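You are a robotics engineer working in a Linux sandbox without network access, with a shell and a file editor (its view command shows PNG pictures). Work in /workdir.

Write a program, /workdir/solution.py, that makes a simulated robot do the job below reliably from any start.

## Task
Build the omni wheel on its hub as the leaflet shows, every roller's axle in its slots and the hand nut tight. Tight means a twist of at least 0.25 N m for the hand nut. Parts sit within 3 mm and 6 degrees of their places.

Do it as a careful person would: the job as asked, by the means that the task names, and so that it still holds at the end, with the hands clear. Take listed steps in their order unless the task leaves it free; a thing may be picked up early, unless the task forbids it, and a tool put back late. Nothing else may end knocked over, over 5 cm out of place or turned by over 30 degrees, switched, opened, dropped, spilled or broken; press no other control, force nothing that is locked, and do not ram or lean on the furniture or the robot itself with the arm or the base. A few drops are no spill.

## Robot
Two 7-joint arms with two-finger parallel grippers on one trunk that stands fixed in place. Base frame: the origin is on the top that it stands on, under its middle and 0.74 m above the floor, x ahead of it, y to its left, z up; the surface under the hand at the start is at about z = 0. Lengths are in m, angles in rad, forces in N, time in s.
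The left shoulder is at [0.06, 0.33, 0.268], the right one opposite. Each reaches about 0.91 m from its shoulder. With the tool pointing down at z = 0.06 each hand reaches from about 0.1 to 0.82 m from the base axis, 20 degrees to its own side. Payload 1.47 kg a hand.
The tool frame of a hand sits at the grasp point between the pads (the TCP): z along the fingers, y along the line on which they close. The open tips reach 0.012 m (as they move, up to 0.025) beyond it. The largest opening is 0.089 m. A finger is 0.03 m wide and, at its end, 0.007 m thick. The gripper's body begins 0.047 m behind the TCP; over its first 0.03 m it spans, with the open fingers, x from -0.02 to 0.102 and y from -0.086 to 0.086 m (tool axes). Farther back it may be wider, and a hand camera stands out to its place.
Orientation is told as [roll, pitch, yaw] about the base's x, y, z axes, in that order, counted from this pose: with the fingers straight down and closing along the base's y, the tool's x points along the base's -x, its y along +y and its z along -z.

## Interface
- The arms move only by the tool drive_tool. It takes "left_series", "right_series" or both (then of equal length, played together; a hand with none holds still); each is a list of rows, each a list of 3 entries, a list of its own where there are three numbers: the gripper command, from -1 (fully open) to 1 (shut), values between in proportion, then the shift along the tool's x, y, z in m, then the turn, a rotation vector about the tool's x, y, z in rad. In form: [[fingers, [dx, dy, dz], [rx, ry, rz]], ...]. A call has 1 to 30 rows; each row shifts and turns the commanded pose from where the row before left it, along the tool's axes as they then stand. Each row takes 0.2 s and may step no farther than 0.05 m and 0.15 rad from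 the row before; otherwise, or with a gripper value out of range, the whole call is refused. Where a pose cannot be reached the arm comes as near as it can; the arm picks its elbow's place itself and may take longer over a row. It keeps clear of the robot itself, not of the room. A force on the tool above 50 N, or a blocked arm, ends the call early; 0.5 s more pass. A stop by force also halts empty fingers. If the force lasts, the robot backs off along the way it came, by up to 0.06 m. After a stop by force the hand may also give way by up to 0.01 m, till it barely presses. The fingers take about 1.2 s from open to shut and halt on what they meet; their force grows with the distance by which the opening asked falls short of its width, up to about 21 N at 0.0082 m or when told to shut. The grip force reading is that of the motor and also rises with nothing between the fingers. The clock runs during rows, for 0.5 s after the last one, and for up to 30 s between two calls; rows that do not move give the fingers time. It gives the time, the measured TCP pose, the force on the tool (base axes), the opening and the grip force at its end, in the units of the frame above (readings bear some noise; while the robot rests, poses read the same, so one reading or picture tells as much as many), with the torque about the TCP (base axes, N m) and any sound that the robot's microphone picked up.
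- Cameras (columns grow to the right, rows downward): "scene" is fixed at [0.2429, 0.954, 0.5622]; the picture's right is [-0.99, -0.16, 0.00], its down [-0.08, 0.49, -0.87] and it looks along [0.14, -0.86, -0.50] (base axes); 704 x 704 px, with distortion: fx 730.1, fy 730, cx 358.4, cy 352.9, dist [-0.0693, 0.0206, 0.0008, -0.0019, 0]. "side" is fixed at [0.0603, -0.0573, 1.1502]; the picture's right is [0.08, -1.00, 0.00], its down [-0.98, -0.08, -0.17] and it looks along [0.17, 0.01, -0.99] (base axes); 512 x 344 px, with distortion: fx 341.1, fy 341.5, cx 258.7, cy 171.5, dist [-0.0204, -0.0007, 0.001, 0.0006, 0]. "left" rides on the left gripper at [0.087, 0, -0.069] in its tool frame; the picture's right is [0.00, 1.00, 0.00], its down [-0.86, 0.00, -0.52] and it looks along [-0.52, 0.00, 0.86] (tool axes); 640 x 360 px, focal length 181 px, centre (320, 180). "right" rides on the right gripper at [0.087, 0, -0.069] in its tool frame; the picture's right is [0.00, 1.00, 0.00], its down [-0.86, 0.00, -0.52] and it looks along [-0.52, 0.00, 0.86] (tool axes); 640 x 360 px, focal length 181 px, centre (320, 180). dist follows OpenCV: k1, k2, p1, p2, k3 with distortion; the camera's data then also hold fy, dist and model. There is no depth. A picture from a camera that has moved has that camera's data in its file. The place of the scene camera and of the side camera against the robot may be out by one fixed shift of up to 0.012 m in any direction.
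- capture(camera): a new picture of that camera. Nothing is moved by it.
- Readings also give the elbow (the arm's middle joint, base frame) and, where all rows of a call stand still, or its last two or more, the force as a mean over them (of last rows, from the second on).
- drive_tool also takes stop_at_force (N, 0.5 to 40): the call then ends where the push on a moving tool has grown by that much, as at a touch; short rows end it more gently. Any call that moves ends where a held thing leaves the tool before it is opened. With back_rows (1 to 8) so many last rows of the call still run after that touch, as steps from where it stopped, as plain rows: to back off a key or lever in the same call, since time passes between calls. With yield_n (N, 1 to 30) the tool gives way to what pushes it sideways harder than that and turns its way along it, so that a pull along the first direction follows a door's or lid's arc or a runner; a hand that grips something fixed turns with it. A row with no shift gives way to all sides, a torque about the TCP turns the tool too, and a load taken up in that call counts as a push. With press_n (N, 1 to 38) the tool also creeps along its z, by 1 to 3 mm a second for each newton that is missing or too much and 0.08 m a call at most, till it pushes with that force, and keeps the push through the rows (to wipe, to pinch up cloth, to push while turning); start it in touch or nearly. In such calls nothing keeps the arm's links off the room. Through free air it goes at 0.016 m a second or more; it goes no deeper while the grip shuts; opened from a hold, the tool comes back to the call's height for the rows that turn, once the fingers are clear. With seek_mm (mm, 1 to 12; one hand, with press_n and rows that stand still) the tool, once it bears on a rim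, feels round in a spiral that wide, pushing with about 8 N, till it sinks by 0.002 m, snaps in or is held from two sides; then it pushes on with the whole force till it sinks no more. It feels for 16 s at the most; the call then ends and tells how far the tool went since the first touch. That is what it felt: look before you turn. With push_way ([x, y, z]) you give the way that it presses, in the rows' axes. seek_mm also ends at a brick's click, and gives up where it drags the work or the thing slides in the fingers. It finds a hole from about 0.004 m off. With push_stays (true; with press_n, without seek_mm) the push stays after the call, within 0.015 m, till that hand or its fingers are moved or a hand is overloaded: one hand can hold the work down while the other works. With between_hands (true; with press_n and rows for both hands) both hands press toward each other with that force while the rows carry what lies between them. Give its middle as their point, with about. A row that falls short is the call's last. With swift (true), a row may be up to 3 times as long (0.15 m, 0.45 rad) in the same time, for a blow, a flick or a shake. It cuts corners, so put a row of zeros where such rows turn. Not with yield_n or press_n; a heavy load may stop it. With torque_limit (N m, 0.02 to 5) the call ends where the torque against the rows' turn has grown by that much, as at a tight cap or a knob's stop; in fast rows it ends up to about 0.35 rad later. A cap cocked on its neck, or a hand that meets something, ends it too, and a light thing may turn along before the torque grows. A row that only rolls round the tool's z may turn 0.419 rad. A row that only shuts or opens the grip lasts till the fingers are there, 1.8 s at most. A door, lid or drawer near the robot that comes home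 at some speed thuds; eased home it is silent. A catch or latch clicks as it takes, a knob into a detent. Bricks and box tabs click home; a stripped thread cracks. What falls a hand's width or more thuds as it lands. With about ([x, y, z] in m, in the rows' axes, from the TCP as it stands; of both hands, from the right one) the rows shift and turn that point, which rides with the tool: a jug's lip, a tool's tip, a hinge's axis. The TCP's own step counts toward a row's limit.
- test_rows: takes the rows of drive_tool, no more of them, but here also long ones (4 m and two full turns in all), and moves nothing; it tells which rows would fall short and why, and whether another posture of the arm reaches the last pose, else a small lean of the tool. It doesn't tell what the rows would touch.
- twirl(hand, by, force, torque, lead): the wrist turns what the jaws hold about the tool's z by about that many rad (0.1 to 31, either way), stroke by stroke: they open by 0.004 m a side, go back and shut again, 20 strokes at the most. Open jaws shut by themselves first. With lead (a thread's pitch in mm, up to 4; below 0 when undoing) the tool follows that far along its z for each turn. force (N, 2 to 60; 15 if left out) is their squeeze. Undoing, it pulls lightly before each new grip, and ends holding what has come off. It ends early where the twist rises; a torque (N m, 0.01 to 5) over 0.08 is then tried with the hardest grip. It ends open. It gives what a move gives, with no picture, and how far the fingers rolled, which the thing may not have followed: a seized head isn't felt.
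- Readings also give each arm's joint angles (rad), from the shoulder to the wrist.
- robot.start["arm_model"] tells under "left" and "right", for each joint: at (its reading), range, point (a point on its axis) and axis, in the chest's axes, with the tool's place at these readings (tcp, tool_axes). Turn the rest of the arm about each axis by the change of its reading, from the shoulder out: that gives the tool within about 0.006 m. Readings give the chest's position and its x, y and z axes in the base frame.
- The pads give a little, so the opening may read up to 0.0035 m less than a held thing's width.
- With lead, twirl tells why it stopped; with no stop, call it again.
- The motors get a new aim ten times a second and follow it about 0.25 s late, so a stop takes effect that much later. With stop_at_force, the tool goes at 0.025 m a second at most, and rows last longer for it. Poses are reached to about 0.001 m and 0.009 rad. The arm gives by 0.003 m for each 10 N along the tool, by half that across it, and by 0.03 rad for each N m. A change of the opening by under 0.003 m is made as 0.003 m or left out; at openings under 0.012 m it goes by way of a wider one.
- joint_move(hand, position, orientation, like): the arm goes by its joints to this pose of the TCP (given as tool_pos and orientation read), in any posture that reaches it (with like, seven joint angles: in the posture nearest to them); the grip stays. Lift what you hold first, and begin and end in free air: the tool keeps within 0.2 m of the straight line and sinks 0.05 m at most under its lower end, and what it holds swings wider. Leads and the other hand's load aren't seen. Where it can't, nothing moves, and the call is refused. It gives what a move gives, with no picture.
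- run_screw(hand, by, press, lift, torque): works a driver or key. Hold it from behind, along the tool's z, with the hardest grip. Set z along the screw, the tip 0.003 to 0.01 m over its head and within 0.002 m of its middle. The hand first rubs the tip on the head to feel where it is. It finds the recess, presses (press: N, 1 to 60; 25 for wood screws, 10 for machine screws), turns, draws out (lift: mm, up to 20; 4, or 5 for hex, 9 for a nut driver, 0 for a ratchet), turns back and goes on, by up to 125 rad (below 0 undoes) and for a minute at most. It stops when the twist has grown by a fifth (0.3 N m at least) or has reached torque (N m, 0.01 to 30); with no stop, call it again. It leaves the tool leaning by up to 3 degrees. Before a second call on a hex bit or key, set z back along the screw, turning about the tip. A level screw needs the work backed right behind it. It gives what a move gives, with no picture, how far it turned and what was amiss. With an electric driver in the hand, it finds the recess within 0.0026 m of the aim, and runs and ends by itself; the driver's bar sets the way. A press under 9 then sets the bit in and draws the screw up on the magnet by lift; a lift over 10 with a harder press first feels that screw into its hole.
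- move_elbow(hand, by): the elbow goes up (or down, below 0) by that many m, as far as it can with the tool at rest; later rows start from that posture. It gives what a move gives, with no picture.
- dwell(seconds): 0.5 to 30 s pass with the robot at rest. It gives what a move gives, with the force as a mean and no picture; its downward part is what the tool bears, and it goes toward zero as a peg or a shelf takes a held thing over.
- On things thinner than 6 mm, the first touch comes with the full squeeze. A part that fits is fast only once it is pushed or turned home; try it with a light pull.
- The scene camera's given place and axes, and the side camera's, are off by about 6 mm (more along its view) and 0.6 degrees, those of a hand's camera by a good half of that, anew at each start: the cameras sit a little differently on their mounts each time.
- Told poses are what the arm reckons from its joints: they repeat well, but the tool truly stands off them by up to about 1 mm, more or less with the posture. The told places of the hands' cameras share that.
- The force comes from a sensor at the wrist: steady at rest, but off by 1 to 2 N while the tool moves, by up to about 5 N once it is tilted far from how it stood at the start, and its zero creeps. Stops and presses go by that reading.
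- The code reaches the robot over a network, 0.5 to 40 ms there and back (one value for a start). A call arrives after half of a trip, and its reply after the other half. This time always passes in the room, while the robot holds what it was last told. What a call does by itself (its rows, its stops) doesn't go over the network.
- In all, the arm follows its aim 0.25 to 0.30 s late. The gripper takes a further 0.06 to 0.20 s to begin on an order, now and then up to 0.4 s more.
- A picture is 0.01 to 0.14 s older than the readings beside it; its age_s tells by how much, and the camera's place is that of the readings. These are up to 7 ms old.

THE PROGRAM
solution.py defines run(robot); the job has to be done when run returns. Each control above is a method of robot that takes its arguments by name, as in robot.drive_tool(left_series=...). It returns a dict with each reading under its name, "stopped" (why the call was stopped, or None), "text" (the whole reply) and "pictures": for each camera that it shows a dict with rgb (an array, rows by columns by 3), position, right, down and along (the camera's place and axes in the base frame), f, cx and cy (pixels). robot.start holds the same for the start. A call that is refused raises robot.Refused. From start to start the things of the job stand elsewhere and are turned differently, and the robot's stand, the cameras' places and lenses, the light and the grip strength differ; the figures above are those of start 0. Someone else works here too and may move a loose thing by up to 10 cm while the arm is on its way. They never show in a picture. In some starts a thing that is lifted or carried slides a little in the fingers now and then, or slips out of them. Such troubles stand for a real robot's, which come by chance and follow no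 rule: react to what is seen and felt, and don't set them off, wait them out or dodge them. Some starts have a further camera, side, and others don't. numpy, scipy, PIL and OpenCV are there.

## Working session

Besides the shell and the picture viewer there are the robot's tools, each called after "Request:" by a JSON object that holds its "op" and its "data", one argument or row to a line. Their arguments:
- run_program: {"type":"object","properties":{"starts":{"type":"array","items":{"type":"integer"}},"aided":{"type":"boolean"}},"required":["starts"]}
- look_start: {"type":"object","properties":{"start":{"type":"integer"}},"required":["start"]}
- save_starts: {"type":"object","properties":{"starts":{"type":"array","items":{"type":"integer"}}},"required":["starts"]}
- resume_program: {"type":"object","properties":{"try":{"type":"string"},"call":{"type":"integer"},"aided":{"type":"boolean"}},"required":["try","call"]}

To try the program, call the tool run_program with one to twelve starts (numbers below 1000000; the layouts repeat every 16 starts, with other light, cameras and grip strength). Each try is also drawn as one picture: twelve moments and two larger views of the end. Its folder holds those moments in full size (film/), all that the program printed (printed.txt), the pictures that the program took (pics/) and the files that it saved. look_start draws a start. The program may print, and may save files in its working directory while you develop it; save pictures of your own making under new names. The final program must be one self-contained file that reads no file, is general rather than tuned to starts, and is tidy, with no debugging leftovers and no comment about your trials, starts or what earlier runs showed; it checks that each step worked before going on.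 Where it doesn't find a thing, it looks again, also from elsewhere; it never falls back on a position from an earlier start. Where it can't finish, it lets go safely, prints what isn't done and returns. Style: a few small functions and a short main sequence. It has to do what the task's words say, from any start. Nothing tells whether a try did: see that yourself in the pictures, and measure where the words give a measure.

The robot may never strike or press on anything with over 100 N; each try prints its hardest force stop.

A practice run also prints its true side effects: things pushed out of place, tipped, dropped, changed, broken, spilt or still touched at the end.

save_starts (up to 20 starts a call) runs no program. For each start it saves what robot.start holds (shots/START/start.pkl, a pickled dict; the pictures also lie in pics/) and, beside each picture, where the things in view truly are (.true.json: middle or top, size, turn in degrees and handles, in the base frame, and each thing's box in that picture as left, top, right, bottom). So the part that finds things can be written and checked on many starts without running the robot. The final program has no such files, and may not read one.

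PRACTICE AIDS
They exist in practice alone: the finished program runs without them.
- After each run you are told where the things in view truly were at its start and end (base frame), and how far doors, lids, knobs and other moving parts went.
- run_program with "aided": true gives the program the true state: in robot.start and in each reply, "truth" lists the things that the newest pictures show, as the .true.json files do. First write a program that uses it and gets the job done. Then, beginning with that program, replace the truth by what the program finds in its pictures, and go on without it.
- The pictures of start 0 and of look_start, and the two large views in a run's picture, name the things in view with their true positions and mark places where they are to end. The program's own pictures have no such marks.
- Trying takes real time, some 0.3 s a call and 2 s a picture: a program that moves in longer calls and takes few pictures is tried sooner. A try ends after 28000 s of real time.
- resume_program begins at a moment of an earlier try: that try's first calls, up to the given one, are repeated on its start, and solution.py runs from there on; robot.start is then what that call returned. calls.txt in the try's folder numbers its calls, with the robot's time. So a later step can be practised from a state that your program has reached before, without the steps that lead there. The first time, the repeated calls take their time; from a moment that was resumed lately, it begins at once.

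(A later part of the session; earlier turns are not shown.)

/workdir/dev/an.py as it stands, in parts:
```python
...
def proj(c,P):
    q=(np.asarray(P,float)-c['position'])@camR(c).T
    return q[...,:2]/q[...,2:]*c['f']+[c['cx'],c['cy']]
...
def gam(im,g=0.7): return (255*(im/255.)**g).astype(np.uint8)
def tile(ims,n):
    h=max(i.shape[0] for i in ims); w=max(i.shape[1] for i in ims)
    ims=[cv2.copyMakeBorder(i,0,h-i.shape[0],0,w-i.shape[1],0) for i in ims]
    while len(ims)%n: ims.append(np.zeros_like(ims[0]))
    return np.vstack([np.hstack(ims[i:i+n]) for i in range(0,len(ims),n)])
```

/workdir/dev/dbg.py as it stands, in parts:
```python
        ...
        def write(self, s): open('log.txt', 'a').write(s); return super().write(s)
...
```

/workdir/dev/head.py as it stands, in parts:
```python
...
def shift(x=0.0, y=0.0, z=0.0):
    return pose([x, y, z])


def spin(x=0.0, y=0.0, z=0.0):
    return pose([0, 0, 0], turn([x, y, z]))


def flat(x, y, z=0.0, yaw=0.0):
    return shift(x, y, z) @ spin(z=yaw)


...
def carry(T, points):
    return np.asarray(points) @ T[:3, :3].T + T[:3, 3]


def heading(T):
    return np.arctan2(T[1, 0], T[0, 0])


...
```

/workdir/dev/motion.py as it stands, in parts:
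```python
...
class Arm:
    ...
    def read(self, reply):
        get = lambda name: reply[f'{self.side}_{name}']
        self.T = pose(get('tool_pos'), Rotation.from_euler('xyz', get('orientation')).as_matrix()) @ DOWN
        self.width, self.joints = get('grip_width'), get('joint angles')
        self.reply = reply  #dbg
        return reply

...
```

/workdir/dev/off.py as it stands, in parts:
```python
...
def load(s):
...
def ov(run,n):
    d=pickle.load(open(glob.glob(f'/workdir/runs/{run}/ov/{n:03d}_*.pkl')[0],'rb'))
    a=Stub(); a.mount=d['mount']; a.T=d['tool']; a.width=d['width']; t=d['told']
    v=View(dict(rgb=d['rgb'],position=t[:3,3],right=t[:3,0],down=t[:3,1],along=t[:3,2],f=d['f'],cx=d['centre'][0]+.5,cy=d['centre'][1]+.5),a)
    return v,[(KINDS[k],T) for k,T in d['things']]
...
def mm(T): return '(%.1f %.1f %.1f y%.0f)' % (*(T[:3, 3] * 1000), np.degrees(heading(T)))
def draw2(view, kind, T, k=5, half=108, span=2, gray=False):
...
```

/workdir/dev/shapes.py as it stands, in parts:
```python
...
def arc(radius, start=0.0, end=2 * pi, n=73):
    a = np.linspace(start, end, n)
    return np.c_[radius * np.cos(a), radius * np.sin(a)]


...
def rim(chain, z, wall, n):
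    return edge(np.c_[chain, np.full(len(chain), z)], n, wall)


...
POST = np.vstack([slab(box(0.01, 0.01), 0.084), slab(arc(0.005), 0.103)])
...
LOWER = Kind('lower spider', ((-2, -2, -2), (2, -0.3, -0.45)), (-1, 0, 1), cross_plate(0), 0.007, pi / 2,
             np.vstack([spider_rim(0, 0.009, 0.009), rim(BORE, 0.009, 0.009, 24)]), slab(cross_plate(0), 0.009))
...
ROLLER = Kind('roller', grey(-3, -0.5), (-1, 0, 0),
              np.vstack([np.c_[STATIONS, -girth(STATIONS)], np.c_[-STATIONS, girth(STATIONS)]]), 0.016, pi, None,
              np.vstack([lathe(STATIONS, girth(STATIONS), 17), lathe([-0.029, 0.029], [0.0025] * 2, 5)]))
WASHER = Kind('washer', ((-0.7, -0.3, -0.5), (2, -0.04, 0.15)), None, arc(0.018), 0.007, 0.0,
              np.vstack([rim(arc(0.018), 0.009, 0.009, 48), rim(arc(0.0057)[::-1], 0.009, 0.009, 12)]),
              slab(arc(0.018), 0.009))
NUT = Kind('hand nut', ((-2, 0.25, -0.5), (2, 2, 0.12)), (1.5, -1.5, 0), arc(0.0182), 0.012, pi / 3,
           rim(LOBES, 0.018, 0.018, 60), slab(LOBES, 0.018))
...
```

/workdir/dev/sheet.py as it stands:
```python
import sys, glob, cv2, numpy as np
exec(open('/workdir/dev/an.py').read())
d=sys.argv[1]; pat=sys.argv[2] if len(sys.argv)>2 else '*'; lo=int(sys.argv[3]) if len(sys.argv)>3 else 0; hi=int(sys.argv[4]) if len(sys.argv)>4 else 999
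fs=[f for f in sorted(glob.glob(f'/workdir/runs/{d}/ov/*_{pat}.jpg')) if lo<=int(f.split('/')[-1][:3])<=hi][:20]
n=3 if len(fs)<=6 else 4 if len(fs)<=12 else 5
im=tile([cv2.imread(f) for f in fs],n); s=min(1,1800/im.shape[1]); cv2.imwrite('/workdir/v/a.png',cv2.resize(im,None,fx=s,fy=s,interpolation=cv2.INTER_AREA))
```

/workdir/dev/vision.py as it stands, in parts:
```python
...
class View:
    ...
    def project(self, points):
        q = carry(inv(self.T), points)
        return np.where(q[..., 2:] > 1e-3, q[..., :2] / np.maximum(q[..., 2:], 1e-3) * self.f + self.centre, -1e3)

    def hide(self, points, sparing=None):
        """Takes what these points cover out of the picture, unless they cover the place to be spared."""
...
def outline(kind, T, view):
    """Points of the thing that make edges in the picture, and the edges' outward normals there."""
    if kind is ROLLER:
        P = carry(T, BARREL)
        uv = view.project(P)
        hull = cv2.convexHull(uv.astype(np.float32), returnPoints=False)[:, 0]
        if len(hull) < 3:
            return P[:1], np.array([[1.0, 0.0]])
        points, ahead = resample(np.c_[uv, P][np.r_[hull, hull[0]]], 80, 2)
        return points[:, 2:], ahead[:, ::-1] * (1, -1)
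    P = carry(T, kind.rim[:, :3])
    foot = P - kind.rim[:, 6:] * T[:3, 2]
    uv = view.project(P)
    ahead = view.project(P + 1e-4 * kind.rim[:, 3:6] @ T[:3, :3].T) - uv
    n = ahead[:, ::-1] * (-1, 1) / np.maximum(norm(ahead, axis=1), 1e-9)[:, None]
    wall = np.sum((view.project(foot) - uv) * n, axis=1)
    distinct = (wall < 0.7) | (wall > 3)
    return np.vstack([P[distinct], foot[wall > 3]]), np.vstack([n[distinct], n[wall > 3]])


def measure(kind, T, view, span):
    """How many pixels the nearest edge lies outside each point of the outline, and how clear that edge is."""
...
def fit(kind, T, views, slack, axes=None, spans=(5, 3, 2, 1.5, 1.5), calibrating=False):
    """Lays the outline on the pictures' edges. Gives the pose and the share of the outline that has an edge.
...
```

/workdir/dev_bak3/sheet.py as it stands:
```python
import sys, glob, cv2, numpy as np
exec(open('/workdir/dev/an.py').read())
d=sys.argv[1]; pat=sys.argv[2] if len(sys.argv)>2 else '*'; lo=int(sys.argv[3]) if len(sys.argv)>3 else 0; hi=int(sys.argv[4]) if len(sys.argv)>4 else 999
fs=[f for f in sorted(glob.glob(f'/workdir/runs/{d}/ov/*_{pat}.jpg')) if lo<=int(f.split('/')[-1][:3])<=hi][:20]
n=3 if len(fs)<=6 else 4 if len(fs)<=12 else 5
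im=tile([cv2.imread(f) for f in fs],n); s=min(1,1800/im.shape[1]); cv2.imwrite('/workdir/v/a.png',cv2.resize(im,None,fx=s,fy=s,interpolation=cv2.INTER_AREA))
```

View /workdir/v/a.png

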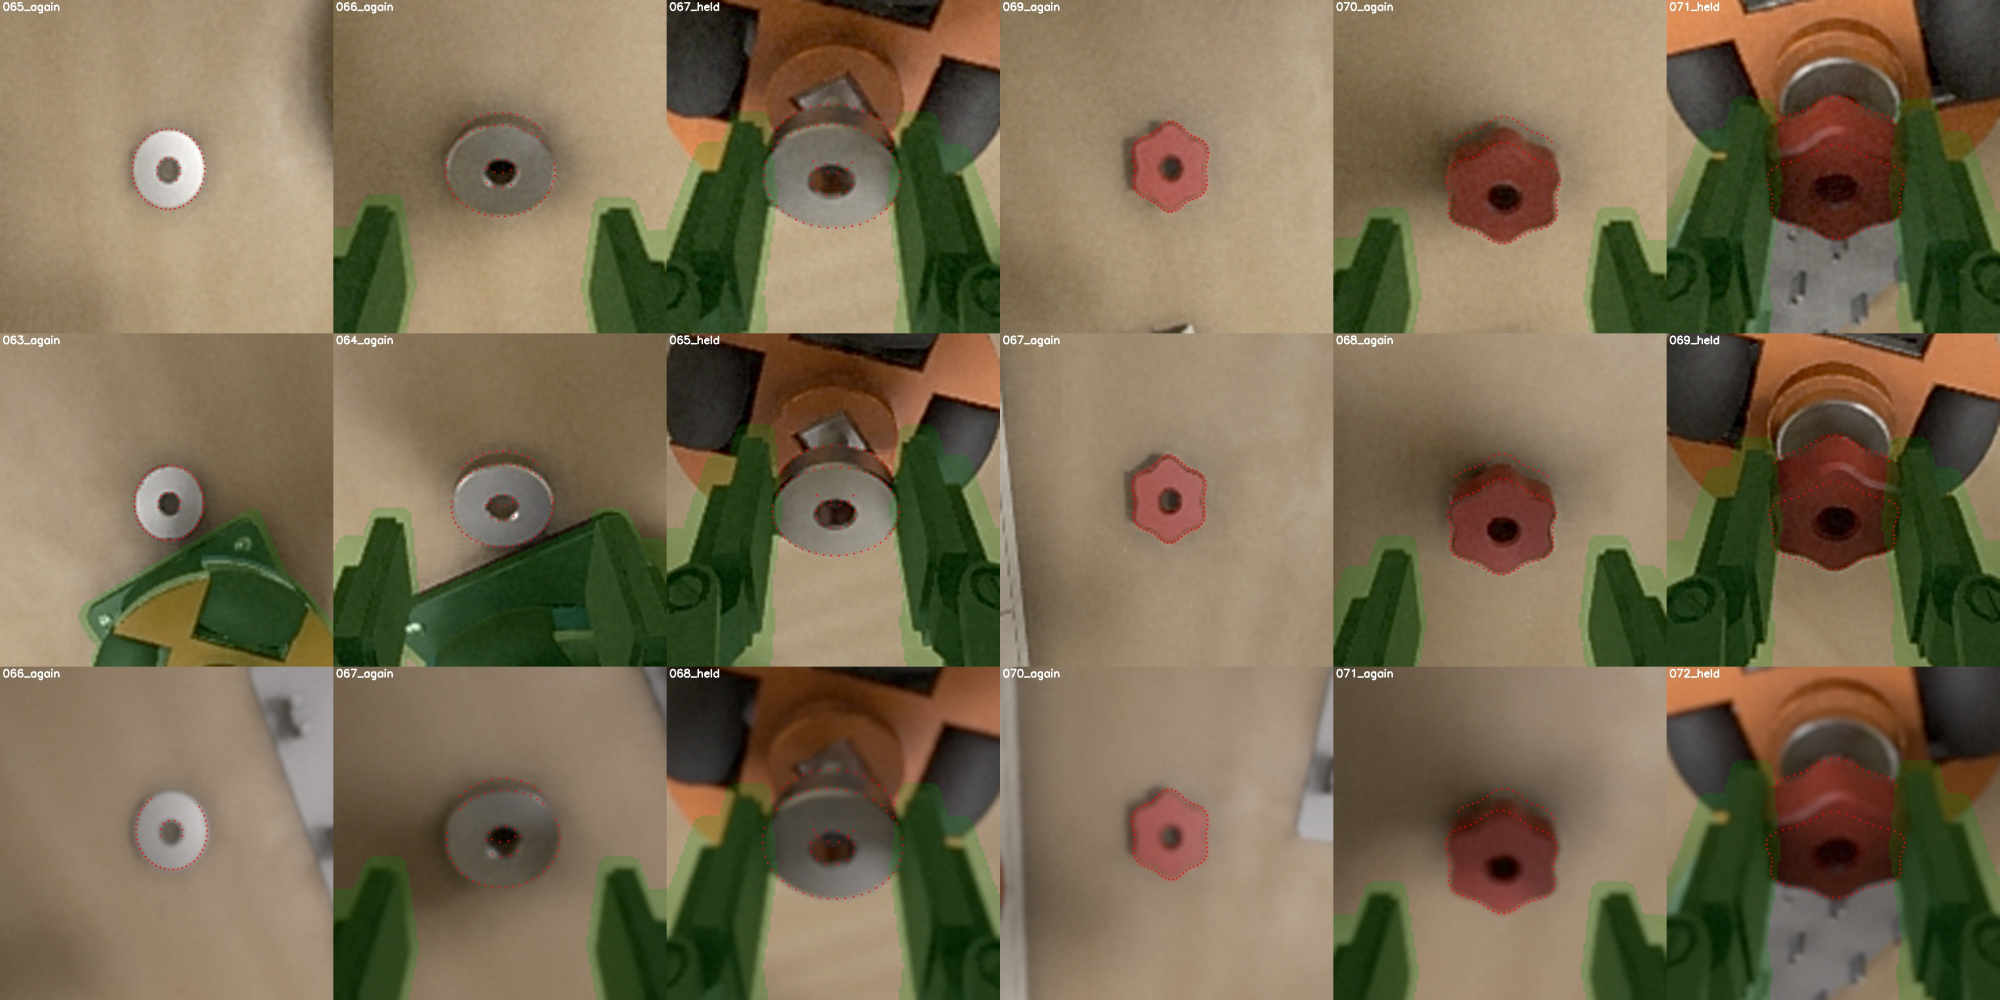

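```bash
cd /workdir && cat > /tmp/t2.py <<'EOF'
exec(open('/workdir/dev/off.py').read())
S=pickle.load(open('runs/004_start0/shots.pkl','rb'))
print([s[0] for s in S])
ims=[]
for tag,p,R,pic,j in S:
    if 'nut' in tag:
        uv=proj(pic,[0.573,-0.225,0.009]).astype(int)
        im=cv2.copyMakeBorder(gam(pic['rgb'][...,::-1]),100,100,100,100,0)[uv[1]+60:uv[1]+140,uv[0]+60:uv[0]+140]
        ims.append(cv2.resize(im,None,fx=7,fy=7,interpolation=cv2.INTER_CUBIC))
for r,n in (('019_start0',70),('019_start10',68),('019_start0',71)):
    v,th=ov(r,n); uv=v.project(th[0][1][:3,3]+(0,0,.009)).astype(int)
    im=gam(v.raw[...,::-1])[uv[1]-40:uv[1]+40,uv[0]-40:uv[0]+40]; ims.append(cv2.resize(im,None,fx=7,fy=7,interpolation=cv2.INTER_CUBIC))
cv2.imwrite('v/a.png',tile(ims,3))
EOF
python /tmp/t2.py; grep -h -i -A8 'nut' shots/0/pics/000_scene.true.json | head -30
```

```text
['top', 'top', 'top', 'double', 'double', 'double', 'lower', 'lower', 'lower', 'hub', 'hub', 'hub', 'hub', 'hub', 'hub', 'hub', 'hub', 'hub', 'hub', 'hublow', 'washer', 'washer', 'nut', 'nut', 'roller', 'roller', 'rack', 'rack', 'rack']
{"time_s": 0.0, "things": [{"name": "lower spider", "centre": [0.248, 0.155, 0.005], "size": [0.111, 0.111, 0.009], "yaw": -129.0, "tilt": 0, "foot_top_z": [0.0, 0.009], "box": [409, 396, 501, 453]}, {"name": "double spider", "centre": [0.493, 0.187, 0.013], "size": [0.121, 0.121, 0.026], "yaw": -102.0, "tilt": 0, "foot_top_z": [0.0, 0.026], "box": [221, 383, 314, 450]}, {"name": "top spider", "centre": [0.447, 0.426, 0.008], "size": [0.121, 0.121, 0.015], "yaw": 20.0, "tilt": 0, "foot_top_z": [0.0, 0.015], "box": [193, 514, 311, 601]}, {"name": "wheel roller", "centre": [0.368, -0.371, 0.014], "size": [0.029, 0.058, 0.029], "yaw": 8.0, "tilt": 0, "foot_top_z": [0.0, 0.029],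 "box": [396, 251, 411, 271]}, {"name": "wheel roller", "centre": [0.56, -0.302, 0.014], "size": [0.029, 0.058, 0.029], "yaw": -79.0, "tilt": 0, "foot_top_z": [0.0, 0.029], "box": [285, 261, 315, 277]}, {"name": "wheel roller", "centre": [0.156, -0.087, 0.014], "size": [0.029, 0.058, 0.029], "yaw": -47.0, "tilt": 0, "foot_top_z": [0.0, 0.029], "box": [503, 325, 533, 346]}, {"name": "wheel roller", "centre": [0.22, 0.012, 0.014], "size": [0.029, 0.058, 0.029], "yaw": -13.0, "tilt": 0, "foot_top_z": [0.0, 0.029], "box": [466, 350, 489, 377]}, {"name": "wheel roller", "centre": [0.267, -0.105, 0.014], "size": [0.029, 0.058, 0.029], "yaw": 104.0, "tilt": 0, "foot_top_z": [0.0, 0.029], "box": [436, 317, 468, 335]}, {"name": "wheel roller", "centre": [0.496, -0.132, 0.014], "size": [0.029, 0.058, 0.029], "yaw": 104.0, "tilt": 0, "foot_top_z": [0.0, 0.029], "box": [298, 301, 332, 318]}, {"name": "wheel roller", "centre": [0.129, -0.211, 0.014], "size": [0.029, 0.058, 0.029], "yaw": -94.0, "tilt": 0, "foot_top_z": [0.0, 0.029], "box": [514, 295, 548, 313]}, {"name": "wheel roller", "centre": [0.484, -0.055, 0.014], "size": [0.029, 0.058, 0.029], "yaw": -101.0, "tilt": 0, "foot_top_z": [0.0, 0.029], "box": [295, 322, 330, 341]}, {"name": "thick washer", "centre": [0.442, 0.036, 0.005], "size": [0.036, 0.036, 0.009], "yaw": 97.0, "tilt": 0, "foot_top_z": [0.0, 0.009], "box": [315, 359, 340, 376]}, {"name": "hand nut", "centre": [0.573, -0.225, 0.009], "size": [0.039, 0.034, 0.018], "yaw": 71.0, "tilt": 0, "foot_top_z": [0.0, 0.018], "box": [273, 280, 295, 295]}, {"name": "wheel leaflet", "centre": [0.687, 0.069, 0.133], "size": [0.42, 0.193, 0.265], "yaw": -91.0, "tilt": 0, "foot_top_z": [0.0, 0.265], "box": [12, 157, 265, 460]}, {"name": "wheel hub", "centre": [0.295, 0.0, 0.062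], "size": [0.05, 0.05, 0.083], "yaw": -90.0, "tilt": 0, "foot_top_z": [0.02, 0.103], "box": [411, 302, 445, 355]}]}
```

View /workdir/v/a.png

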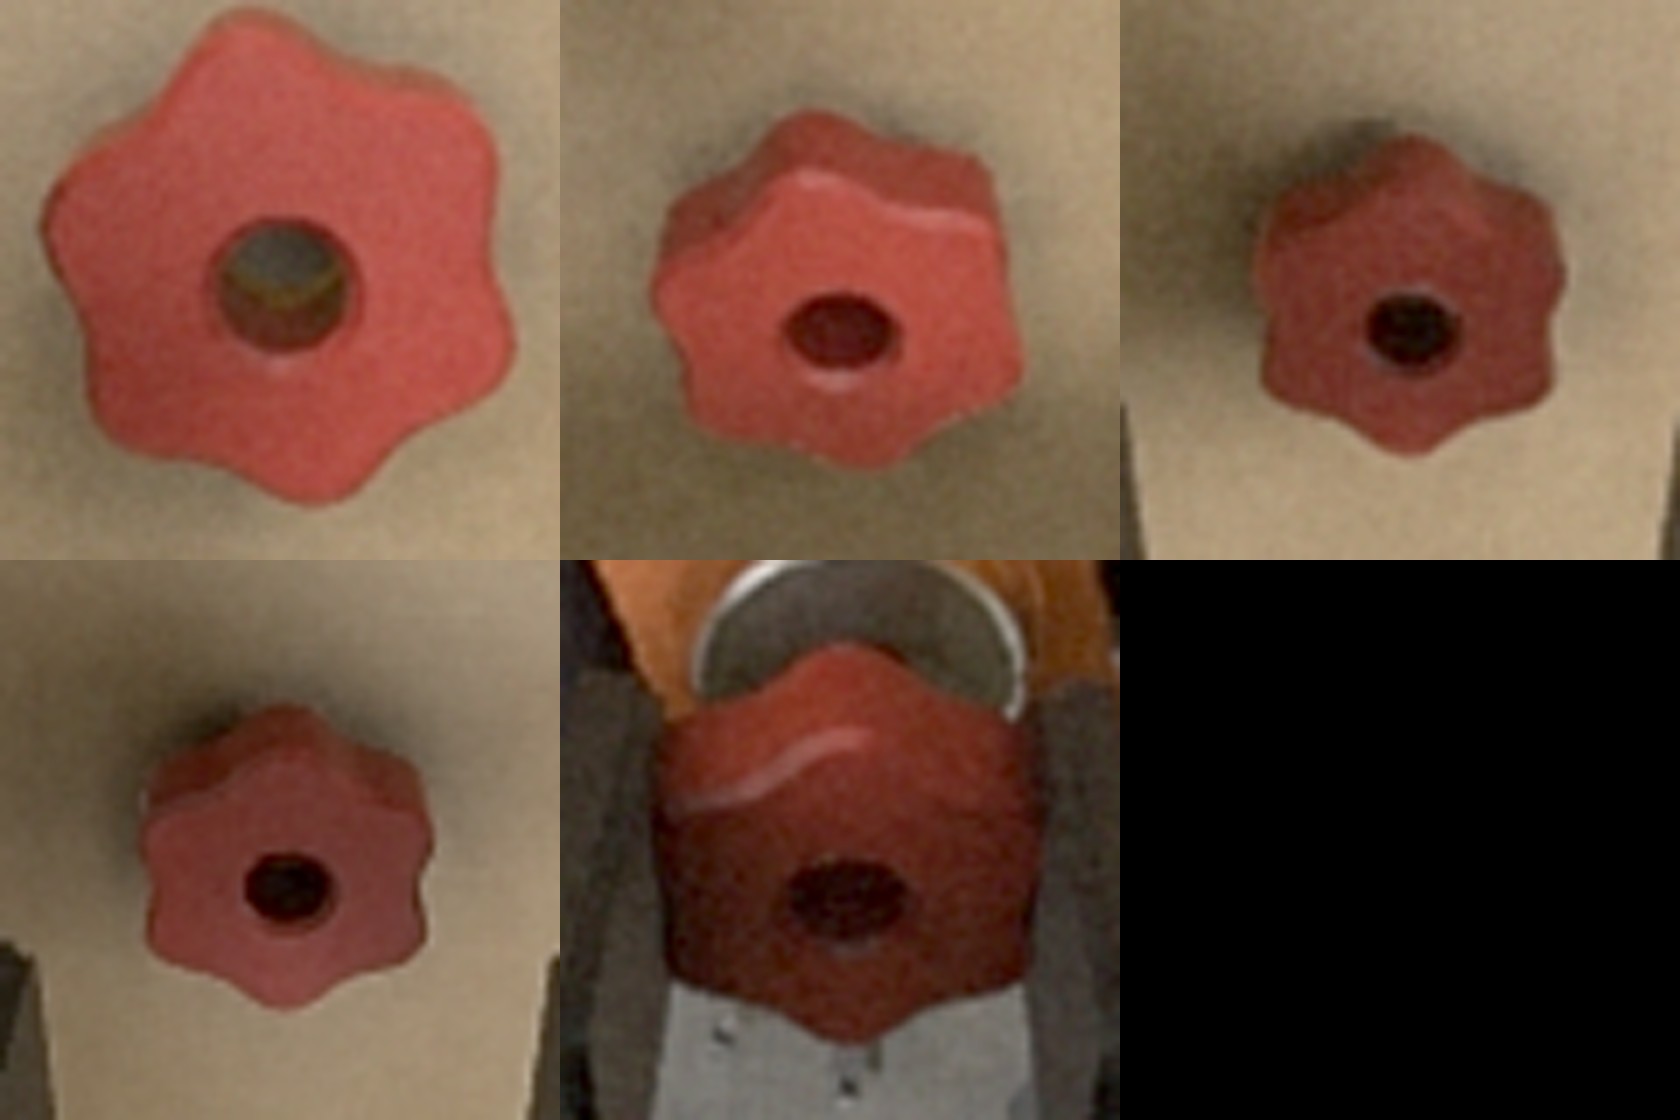

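```bash
cd /workdir && python - <<'EOF'
s=open('dev/vision.py').read()
a="    distinct = (wall < 0.7) | (wall > 3)\n"
assert a in s
s=s.replace(a,"    distinct = (wall < 0.7) | (wall > 3) & (kind is not NUT)\n")
open('dev/vision.py','w').write(s)
EOF
cat > /tmp/t3.py <<'EOF'
exec(open('/workdir/dev/off.py').read())
N=[('019_start0',69,70,71),('019_start10',67,68,69),('019_start5',70,71,72)]
D=[[ov(r,k) for k in n] for r,*n in N]
def rms(kind,T,views):
    o=np.concatenate([np.minimum(abs(m[2]),1.2)*(m[3]>0)+1.2*(m[3]<=0) for m in (measure(kind,T,v,2) for v in views)]); return o.mean()
res=[]
for r0,amp,zt,wall,hole in product((.0176,.0179,.0182),(.0011,.0014),(.017,.018),(.010,.011,.012,.013),(.005,)):
    L=arc(1.0)*(r0+amp*np.cos(np.linspace(0,12*pi,73)))[:,None]
    NUT.rim=np.vstack([rim(L,zt,wall,60),rim(arc(hole)[::-1],zt,0,12)])
    sc=[];dz=[]
    for (v1,t1),(v2,t2),(v3,t3) in D:
        T0=flat(*t1[0][1][:2,3],0,heading(t1[0][1]))
        T,sh=fit(NUT,T0,[v1,v2],(.006,.006,0,0,0,.3)); sc.append(rms(NUT,T,[v1,v2]))
        Tf,shf=fit(NUT,T,[v1,v2],(.006,.006,.005,0,0,.3)); dz.append(Tf[2,3]*1000)
    res.append((np.mean(sc),r0,amp,zt,wall,hole,np.round(dz,1)))
for r in sorted(res,key=lambda r:r[0])[:8]: print(r)
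# washer
N=[('019_start0',65,66,67),('019_start10',63,64,65),('019_start5',66,67,68)]
D=[[ov(r,k) for k in n] for r,*n in N]
res=[]
for r0,zt,wall,hole,hw in product((.0174,.0177,.018),(.008,.009),(.008,.009),(.0053,.0057,.006),(0,.009)):
    WASHER.rim=np.vstack([rim(arc(r0),zt,wall,48),rim(arc(hole)[::-1],zt,hw,12)])
    sc=[];dz=[]
    for (v1,t1),(v2,t2),(v3,t3) in D:
        T0=flat(*t1[0][1][:2,3],0,heading(t1[0][1]))
        T,sh=fit(WASHER,T0,[v1,v2],(.006,.006,0,0,0,0)); sc.append(rms(WASHER,T,[v1,v2]))
        Tf,shf=fit(WASHER,T,[v1,v2],(.006,.006,.005,0,0,0)); dz.append(Tf[2,3]*1000)
    res.append((np.mean(sc),r0,zt,wall,hole,hw,np.round(dz,1)))
for r in sorted(res,key=lambda r:r[0])[:8]: print(r)
EOF
python /tmp/t3.py; grep -n -B8 'double spider: the' runs/019_start10/log.txt | cut -c1-220;  python dev/sheet.py 019_start3 '*' 17 28
```

```text
(np.float64(0.3289705648359624), 0.0179, 0.0014, 0.017, 0.011, 0.005, array([-0.3,  0.3, -2.4]))
(np.float64(0.35343210187770024), 0.0179, 0.0014, 0.017, 0.012, 0.005, array([-0.3,  0.4, -2.3]))
(np.float64(0.3554174099454705), 0.0179, 0.0014, 0.017, 0.01, 0.005, array([-0.5,  0.2, -2.4]))
(np.float64(0.35705237952362817), 0.0176, 0.0014, 0.017, 0.012, 0.005, array([ 0.4,  0.9, -1.8]))
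(np.float64(0.36721378678334693), 0.0176, 0.0014, 0.017, 0.011, 0.005, array([ 0.3,  1.1, -2. ]))
(np.float64(0.37176396843254134), 0.0176, 0.0014, 0.018, 0.012, 0.005, array([-0.6, -0. , -2.8]))
(np.float64(0.37840921975040276), 0.0179, 0.0011, 0.017, 0.011, 0.005, array([-0.3,  0.3, -2.3]))
(np.float64(0.3806592984647592), 0.0182, 0.0014, 0.017, 0.01, 0.005, array([-1.1, -0.3, -2.9]))
(np.float64(0.35637905075371096), 0.0174, 0.009, 0.009, 0.0057, 0, array([-0.3,  0.3, -0.4]))
(np.float64(0.35717297448395374), 0.0174, 0.009, 0.009, 0.0053, 0, array([-0.4,  0.3, -0.6]))
(np.float64(0.36502102101734674), 0.0177, 0.008, 0.008, 0.0053, 0, array([-0. ,  0.6, -0.4]))
(np.float64(0.366864666802828), 0.0174, 0.009, 0.008, 0.0057, 0, array([-0.5,  0. , -0.4]))
(np.float64(0.3700943120105518), 0.0177, 0.008, 0.008, 0.0057, 0, array([-0. ,  0.6, -0.3]))
(np.float64(0.37092386527150584), 0.0174, 0.009, 0.008, 0.0053, 0, array([-0.7, -0. , -0.6]))
(np.float64(0.3727979304129107), 0.0174, 0.009, 0.009, 0.0057, 0.009, array([-0.2,  0.4, -0.5]))
(np.float64(0.3735415442470078), 0.0177, 0.009, 0.008, 0.0053, 0, array([-1. , -0.4, -1.4]))
66-check [-1.44  0.46] [7.07 6.28] 0.1111 0.5113 269.9
67-test right (442.3 124.5 35.6 y-58) [ 0.59  0.87  0.04  5.03 -0.   -0.    0.  ] every row is in reach
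68-test right (294.6 49.9 90.8 y-45) [ 0.45  1.02  0.09  4.94 -0.    0.    0.  ] every row is in reach
69-PLAN double spider right 2.4 (442.3 124.5 -0.0 y77) [ 0.    0.   -0.04  0.    0.   -0.79] 0.058 0.072 seat (294.6 49.9 45.2 y90) [ 0.59  0.87  0.04  5.03 -0.   -0.    0.  ] [ 0.45  1.02  0.08  4.94 -0.    0.    0.  ] 
70-test right (410.7 175.5 190.0 y-58) [ 0.62  0.96  0.19  5.12 -0.   -0.    0.  ] every row is in reach
71-again (442.5 123.1 -0.0 y77) [-1.26 -0.52 -0.   -0.    0.    4.7 ] 0.993
72-again (442.5 123.1 -0.0 y77) [ 0.03 -0.03 -0.   -0.    0.   -0.09] 0.5151
73-stopped stopped in row 10 (right hand): the force on the tool changed by as much as was asked; the commanded pose now  (443.4 123.4 44.0 y-58) [-0.4, -0.7, 1.3] 0.072
74:double spider: the fingers met something
```

View /workdir/v/a.png

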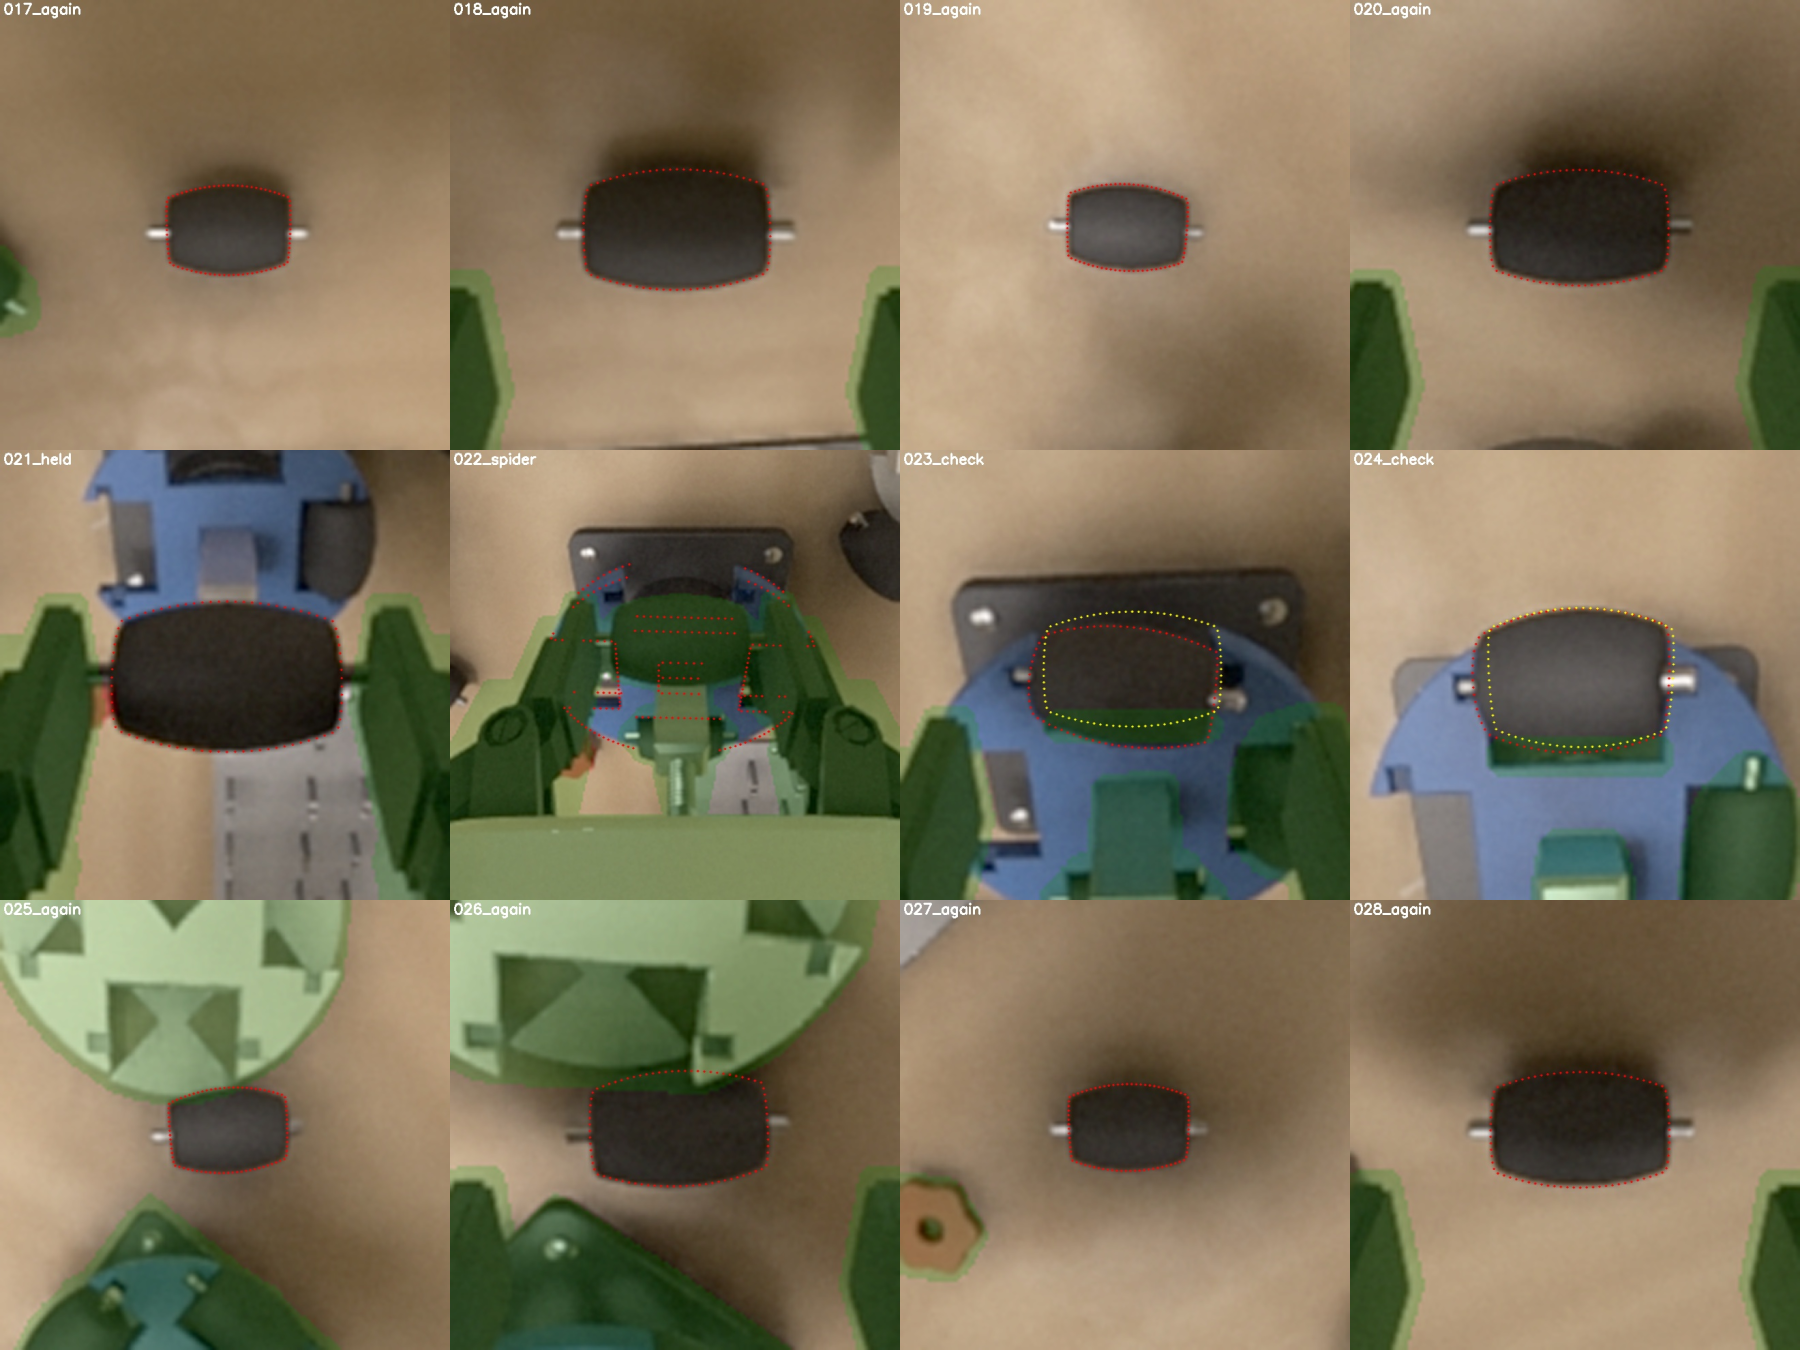

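```bash
cd /workdir && cat > /tmp/t4.py <<'EOF'
exec(open('/workdir/dev/off.py').read())
r='019_start3'
vh,th=ov(r,21); v,t=ov(r,22); c1,t1=ov(r,23); c2,t2=ov(r,24)
hub=flat(.2955,.2509,0,0); T0=flat(.2939,.2504,.0362,pi/2); T=t[0][1]
print('seen',mm(T),heading(T)-pi/2, 'tool',mm(v.tool), mm(vh.tool))
post=carry(hub,POST)
for w in (vh,v,c1,c2): w.hide(np.vstack([post,np.c_[post[:,:2],np.full(len(post),.045)]]))
held=inv(vh.tool)@th[0][1]
for w in (vh,v): w.hide(carry(w.tool@held,ROLLER.solid))
for w in (c1,c2): w.hide(carry(t1[0][1],ROLLER.solid))
for w in (vh,v,c1,c2):
    for k in (0,-1): w.hide(carry(hub@spin(z=k*pi/2)@shift(.047,0,.042)@spin(z=pi/2),ROLLER.solid))
ims=[]
for name,V in (('high',[vh]),('low',[v]),('both',[vh,v]),('c1',[c1]),('c2',[c2])):
  for S0 in (T0,hub@shift(z=.0362)@spin(z=pi/2)):
    S,sh=fit(LOWER,S0,V,(.001,.001,0,0,0,.03)); print(name,mm(S),round((heading(S)-pi/2)*1000),round(sh,2),'window',(S@shift(.0471))[:2,3]*1000)
  if len(V)==1: ims.append(draw2(V[0],LOWER,S,k=4))
cv2.imwrite('v/a.png',tile(ims,2))
EOF
python /tmp/t4.py
```

```text
seen (294.6 250.7 36.2 y88) -0.04104331087523616 tool (294.0 297.2 84.2 y90) (294.3 297.6 180.0 y90)
high (294.2 251.5 36.2 y91) 22 0.76 window [293.19 298.59]
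high (294.3 251.5 36.2 y91) 22 0.76 window [293.25 298.6 ]
low (294.5 250.7 36.2 y88) -36 0.54 window [296.23 297.76]
low (294.7 250.6 36.2 y87) -45 0.57 window [296.77 297.69]
both (294.2 251.1 36.2 y90) 6 0.67 window [293.93 298.18]
both (294.2 251.1 36.2 y90) 5 0.67 window [294.03 298.24]
c1 (294.5 250.9 36.2 y89) -15 0.74 window [295.17 298.02]
c1 (294.5 250.9 36.2 y89) -16 0.74 window [295.2  298.01]
c2 (294.6 250.5 36.2 y89) -17 0.77 window [295.41 297.58]
c2 (294.6 250.5 36.2 y89) -17 0.8 window [295.44 297.6 ]
```

View /workdir/v/a.png

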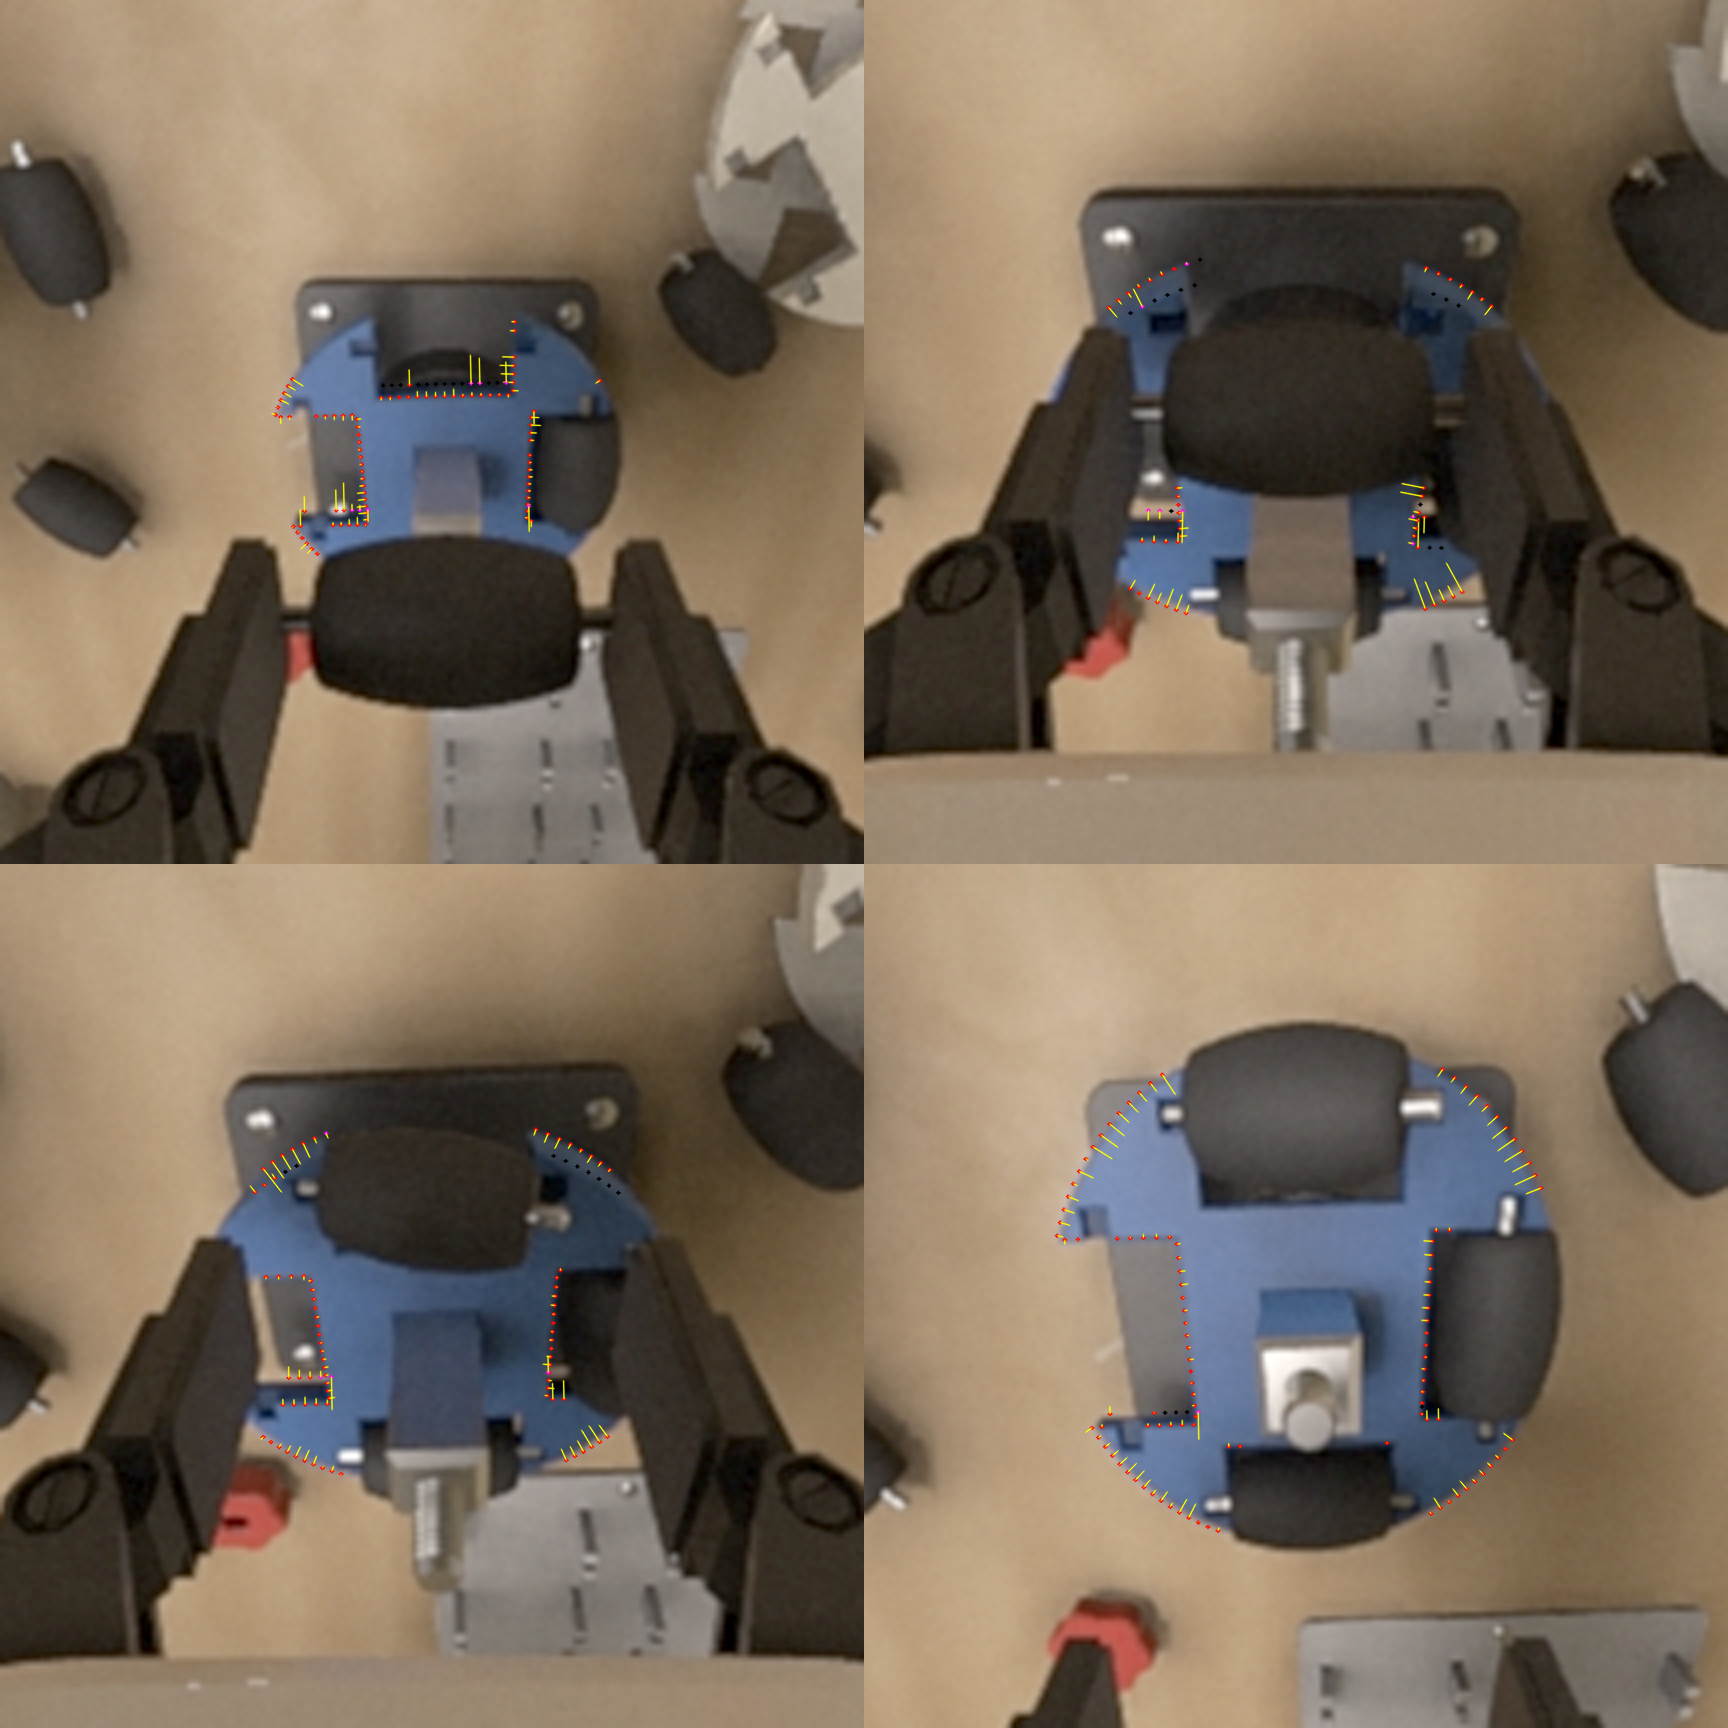

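```bash
cd /workdir && cat > /tmp/t5.py <<'EOF'
exec(open('/workdir/dev/off.py').read())
def checks(r):
    fs=[int(f.split('/')[-1][:3]) for f in sorted(glob.glob(f'runs/{r}/ov/*_check.pkl'))]
    return [n for n in fs if n+1 in fs and len(ov(r,n)[1])==2]
if __name__=='__main__':
  ims=[]
  for r,i in (('019_start10',1),('019_start10',3),('019_start5',3),('019_start0',1),('019_start5',5),('019_start0',6)):
    n=checks(r)[i]
    for k in (n,n+1):
        v,t=ov(r,k); ims.append(draw2(v,ROLLER,t[1][1],k=5,half=48,span=4))
  cv2.imwrite('v/a.png',tile(ims,4))
EOF
python /tmp/t5.py
```

```text
(no output)
```

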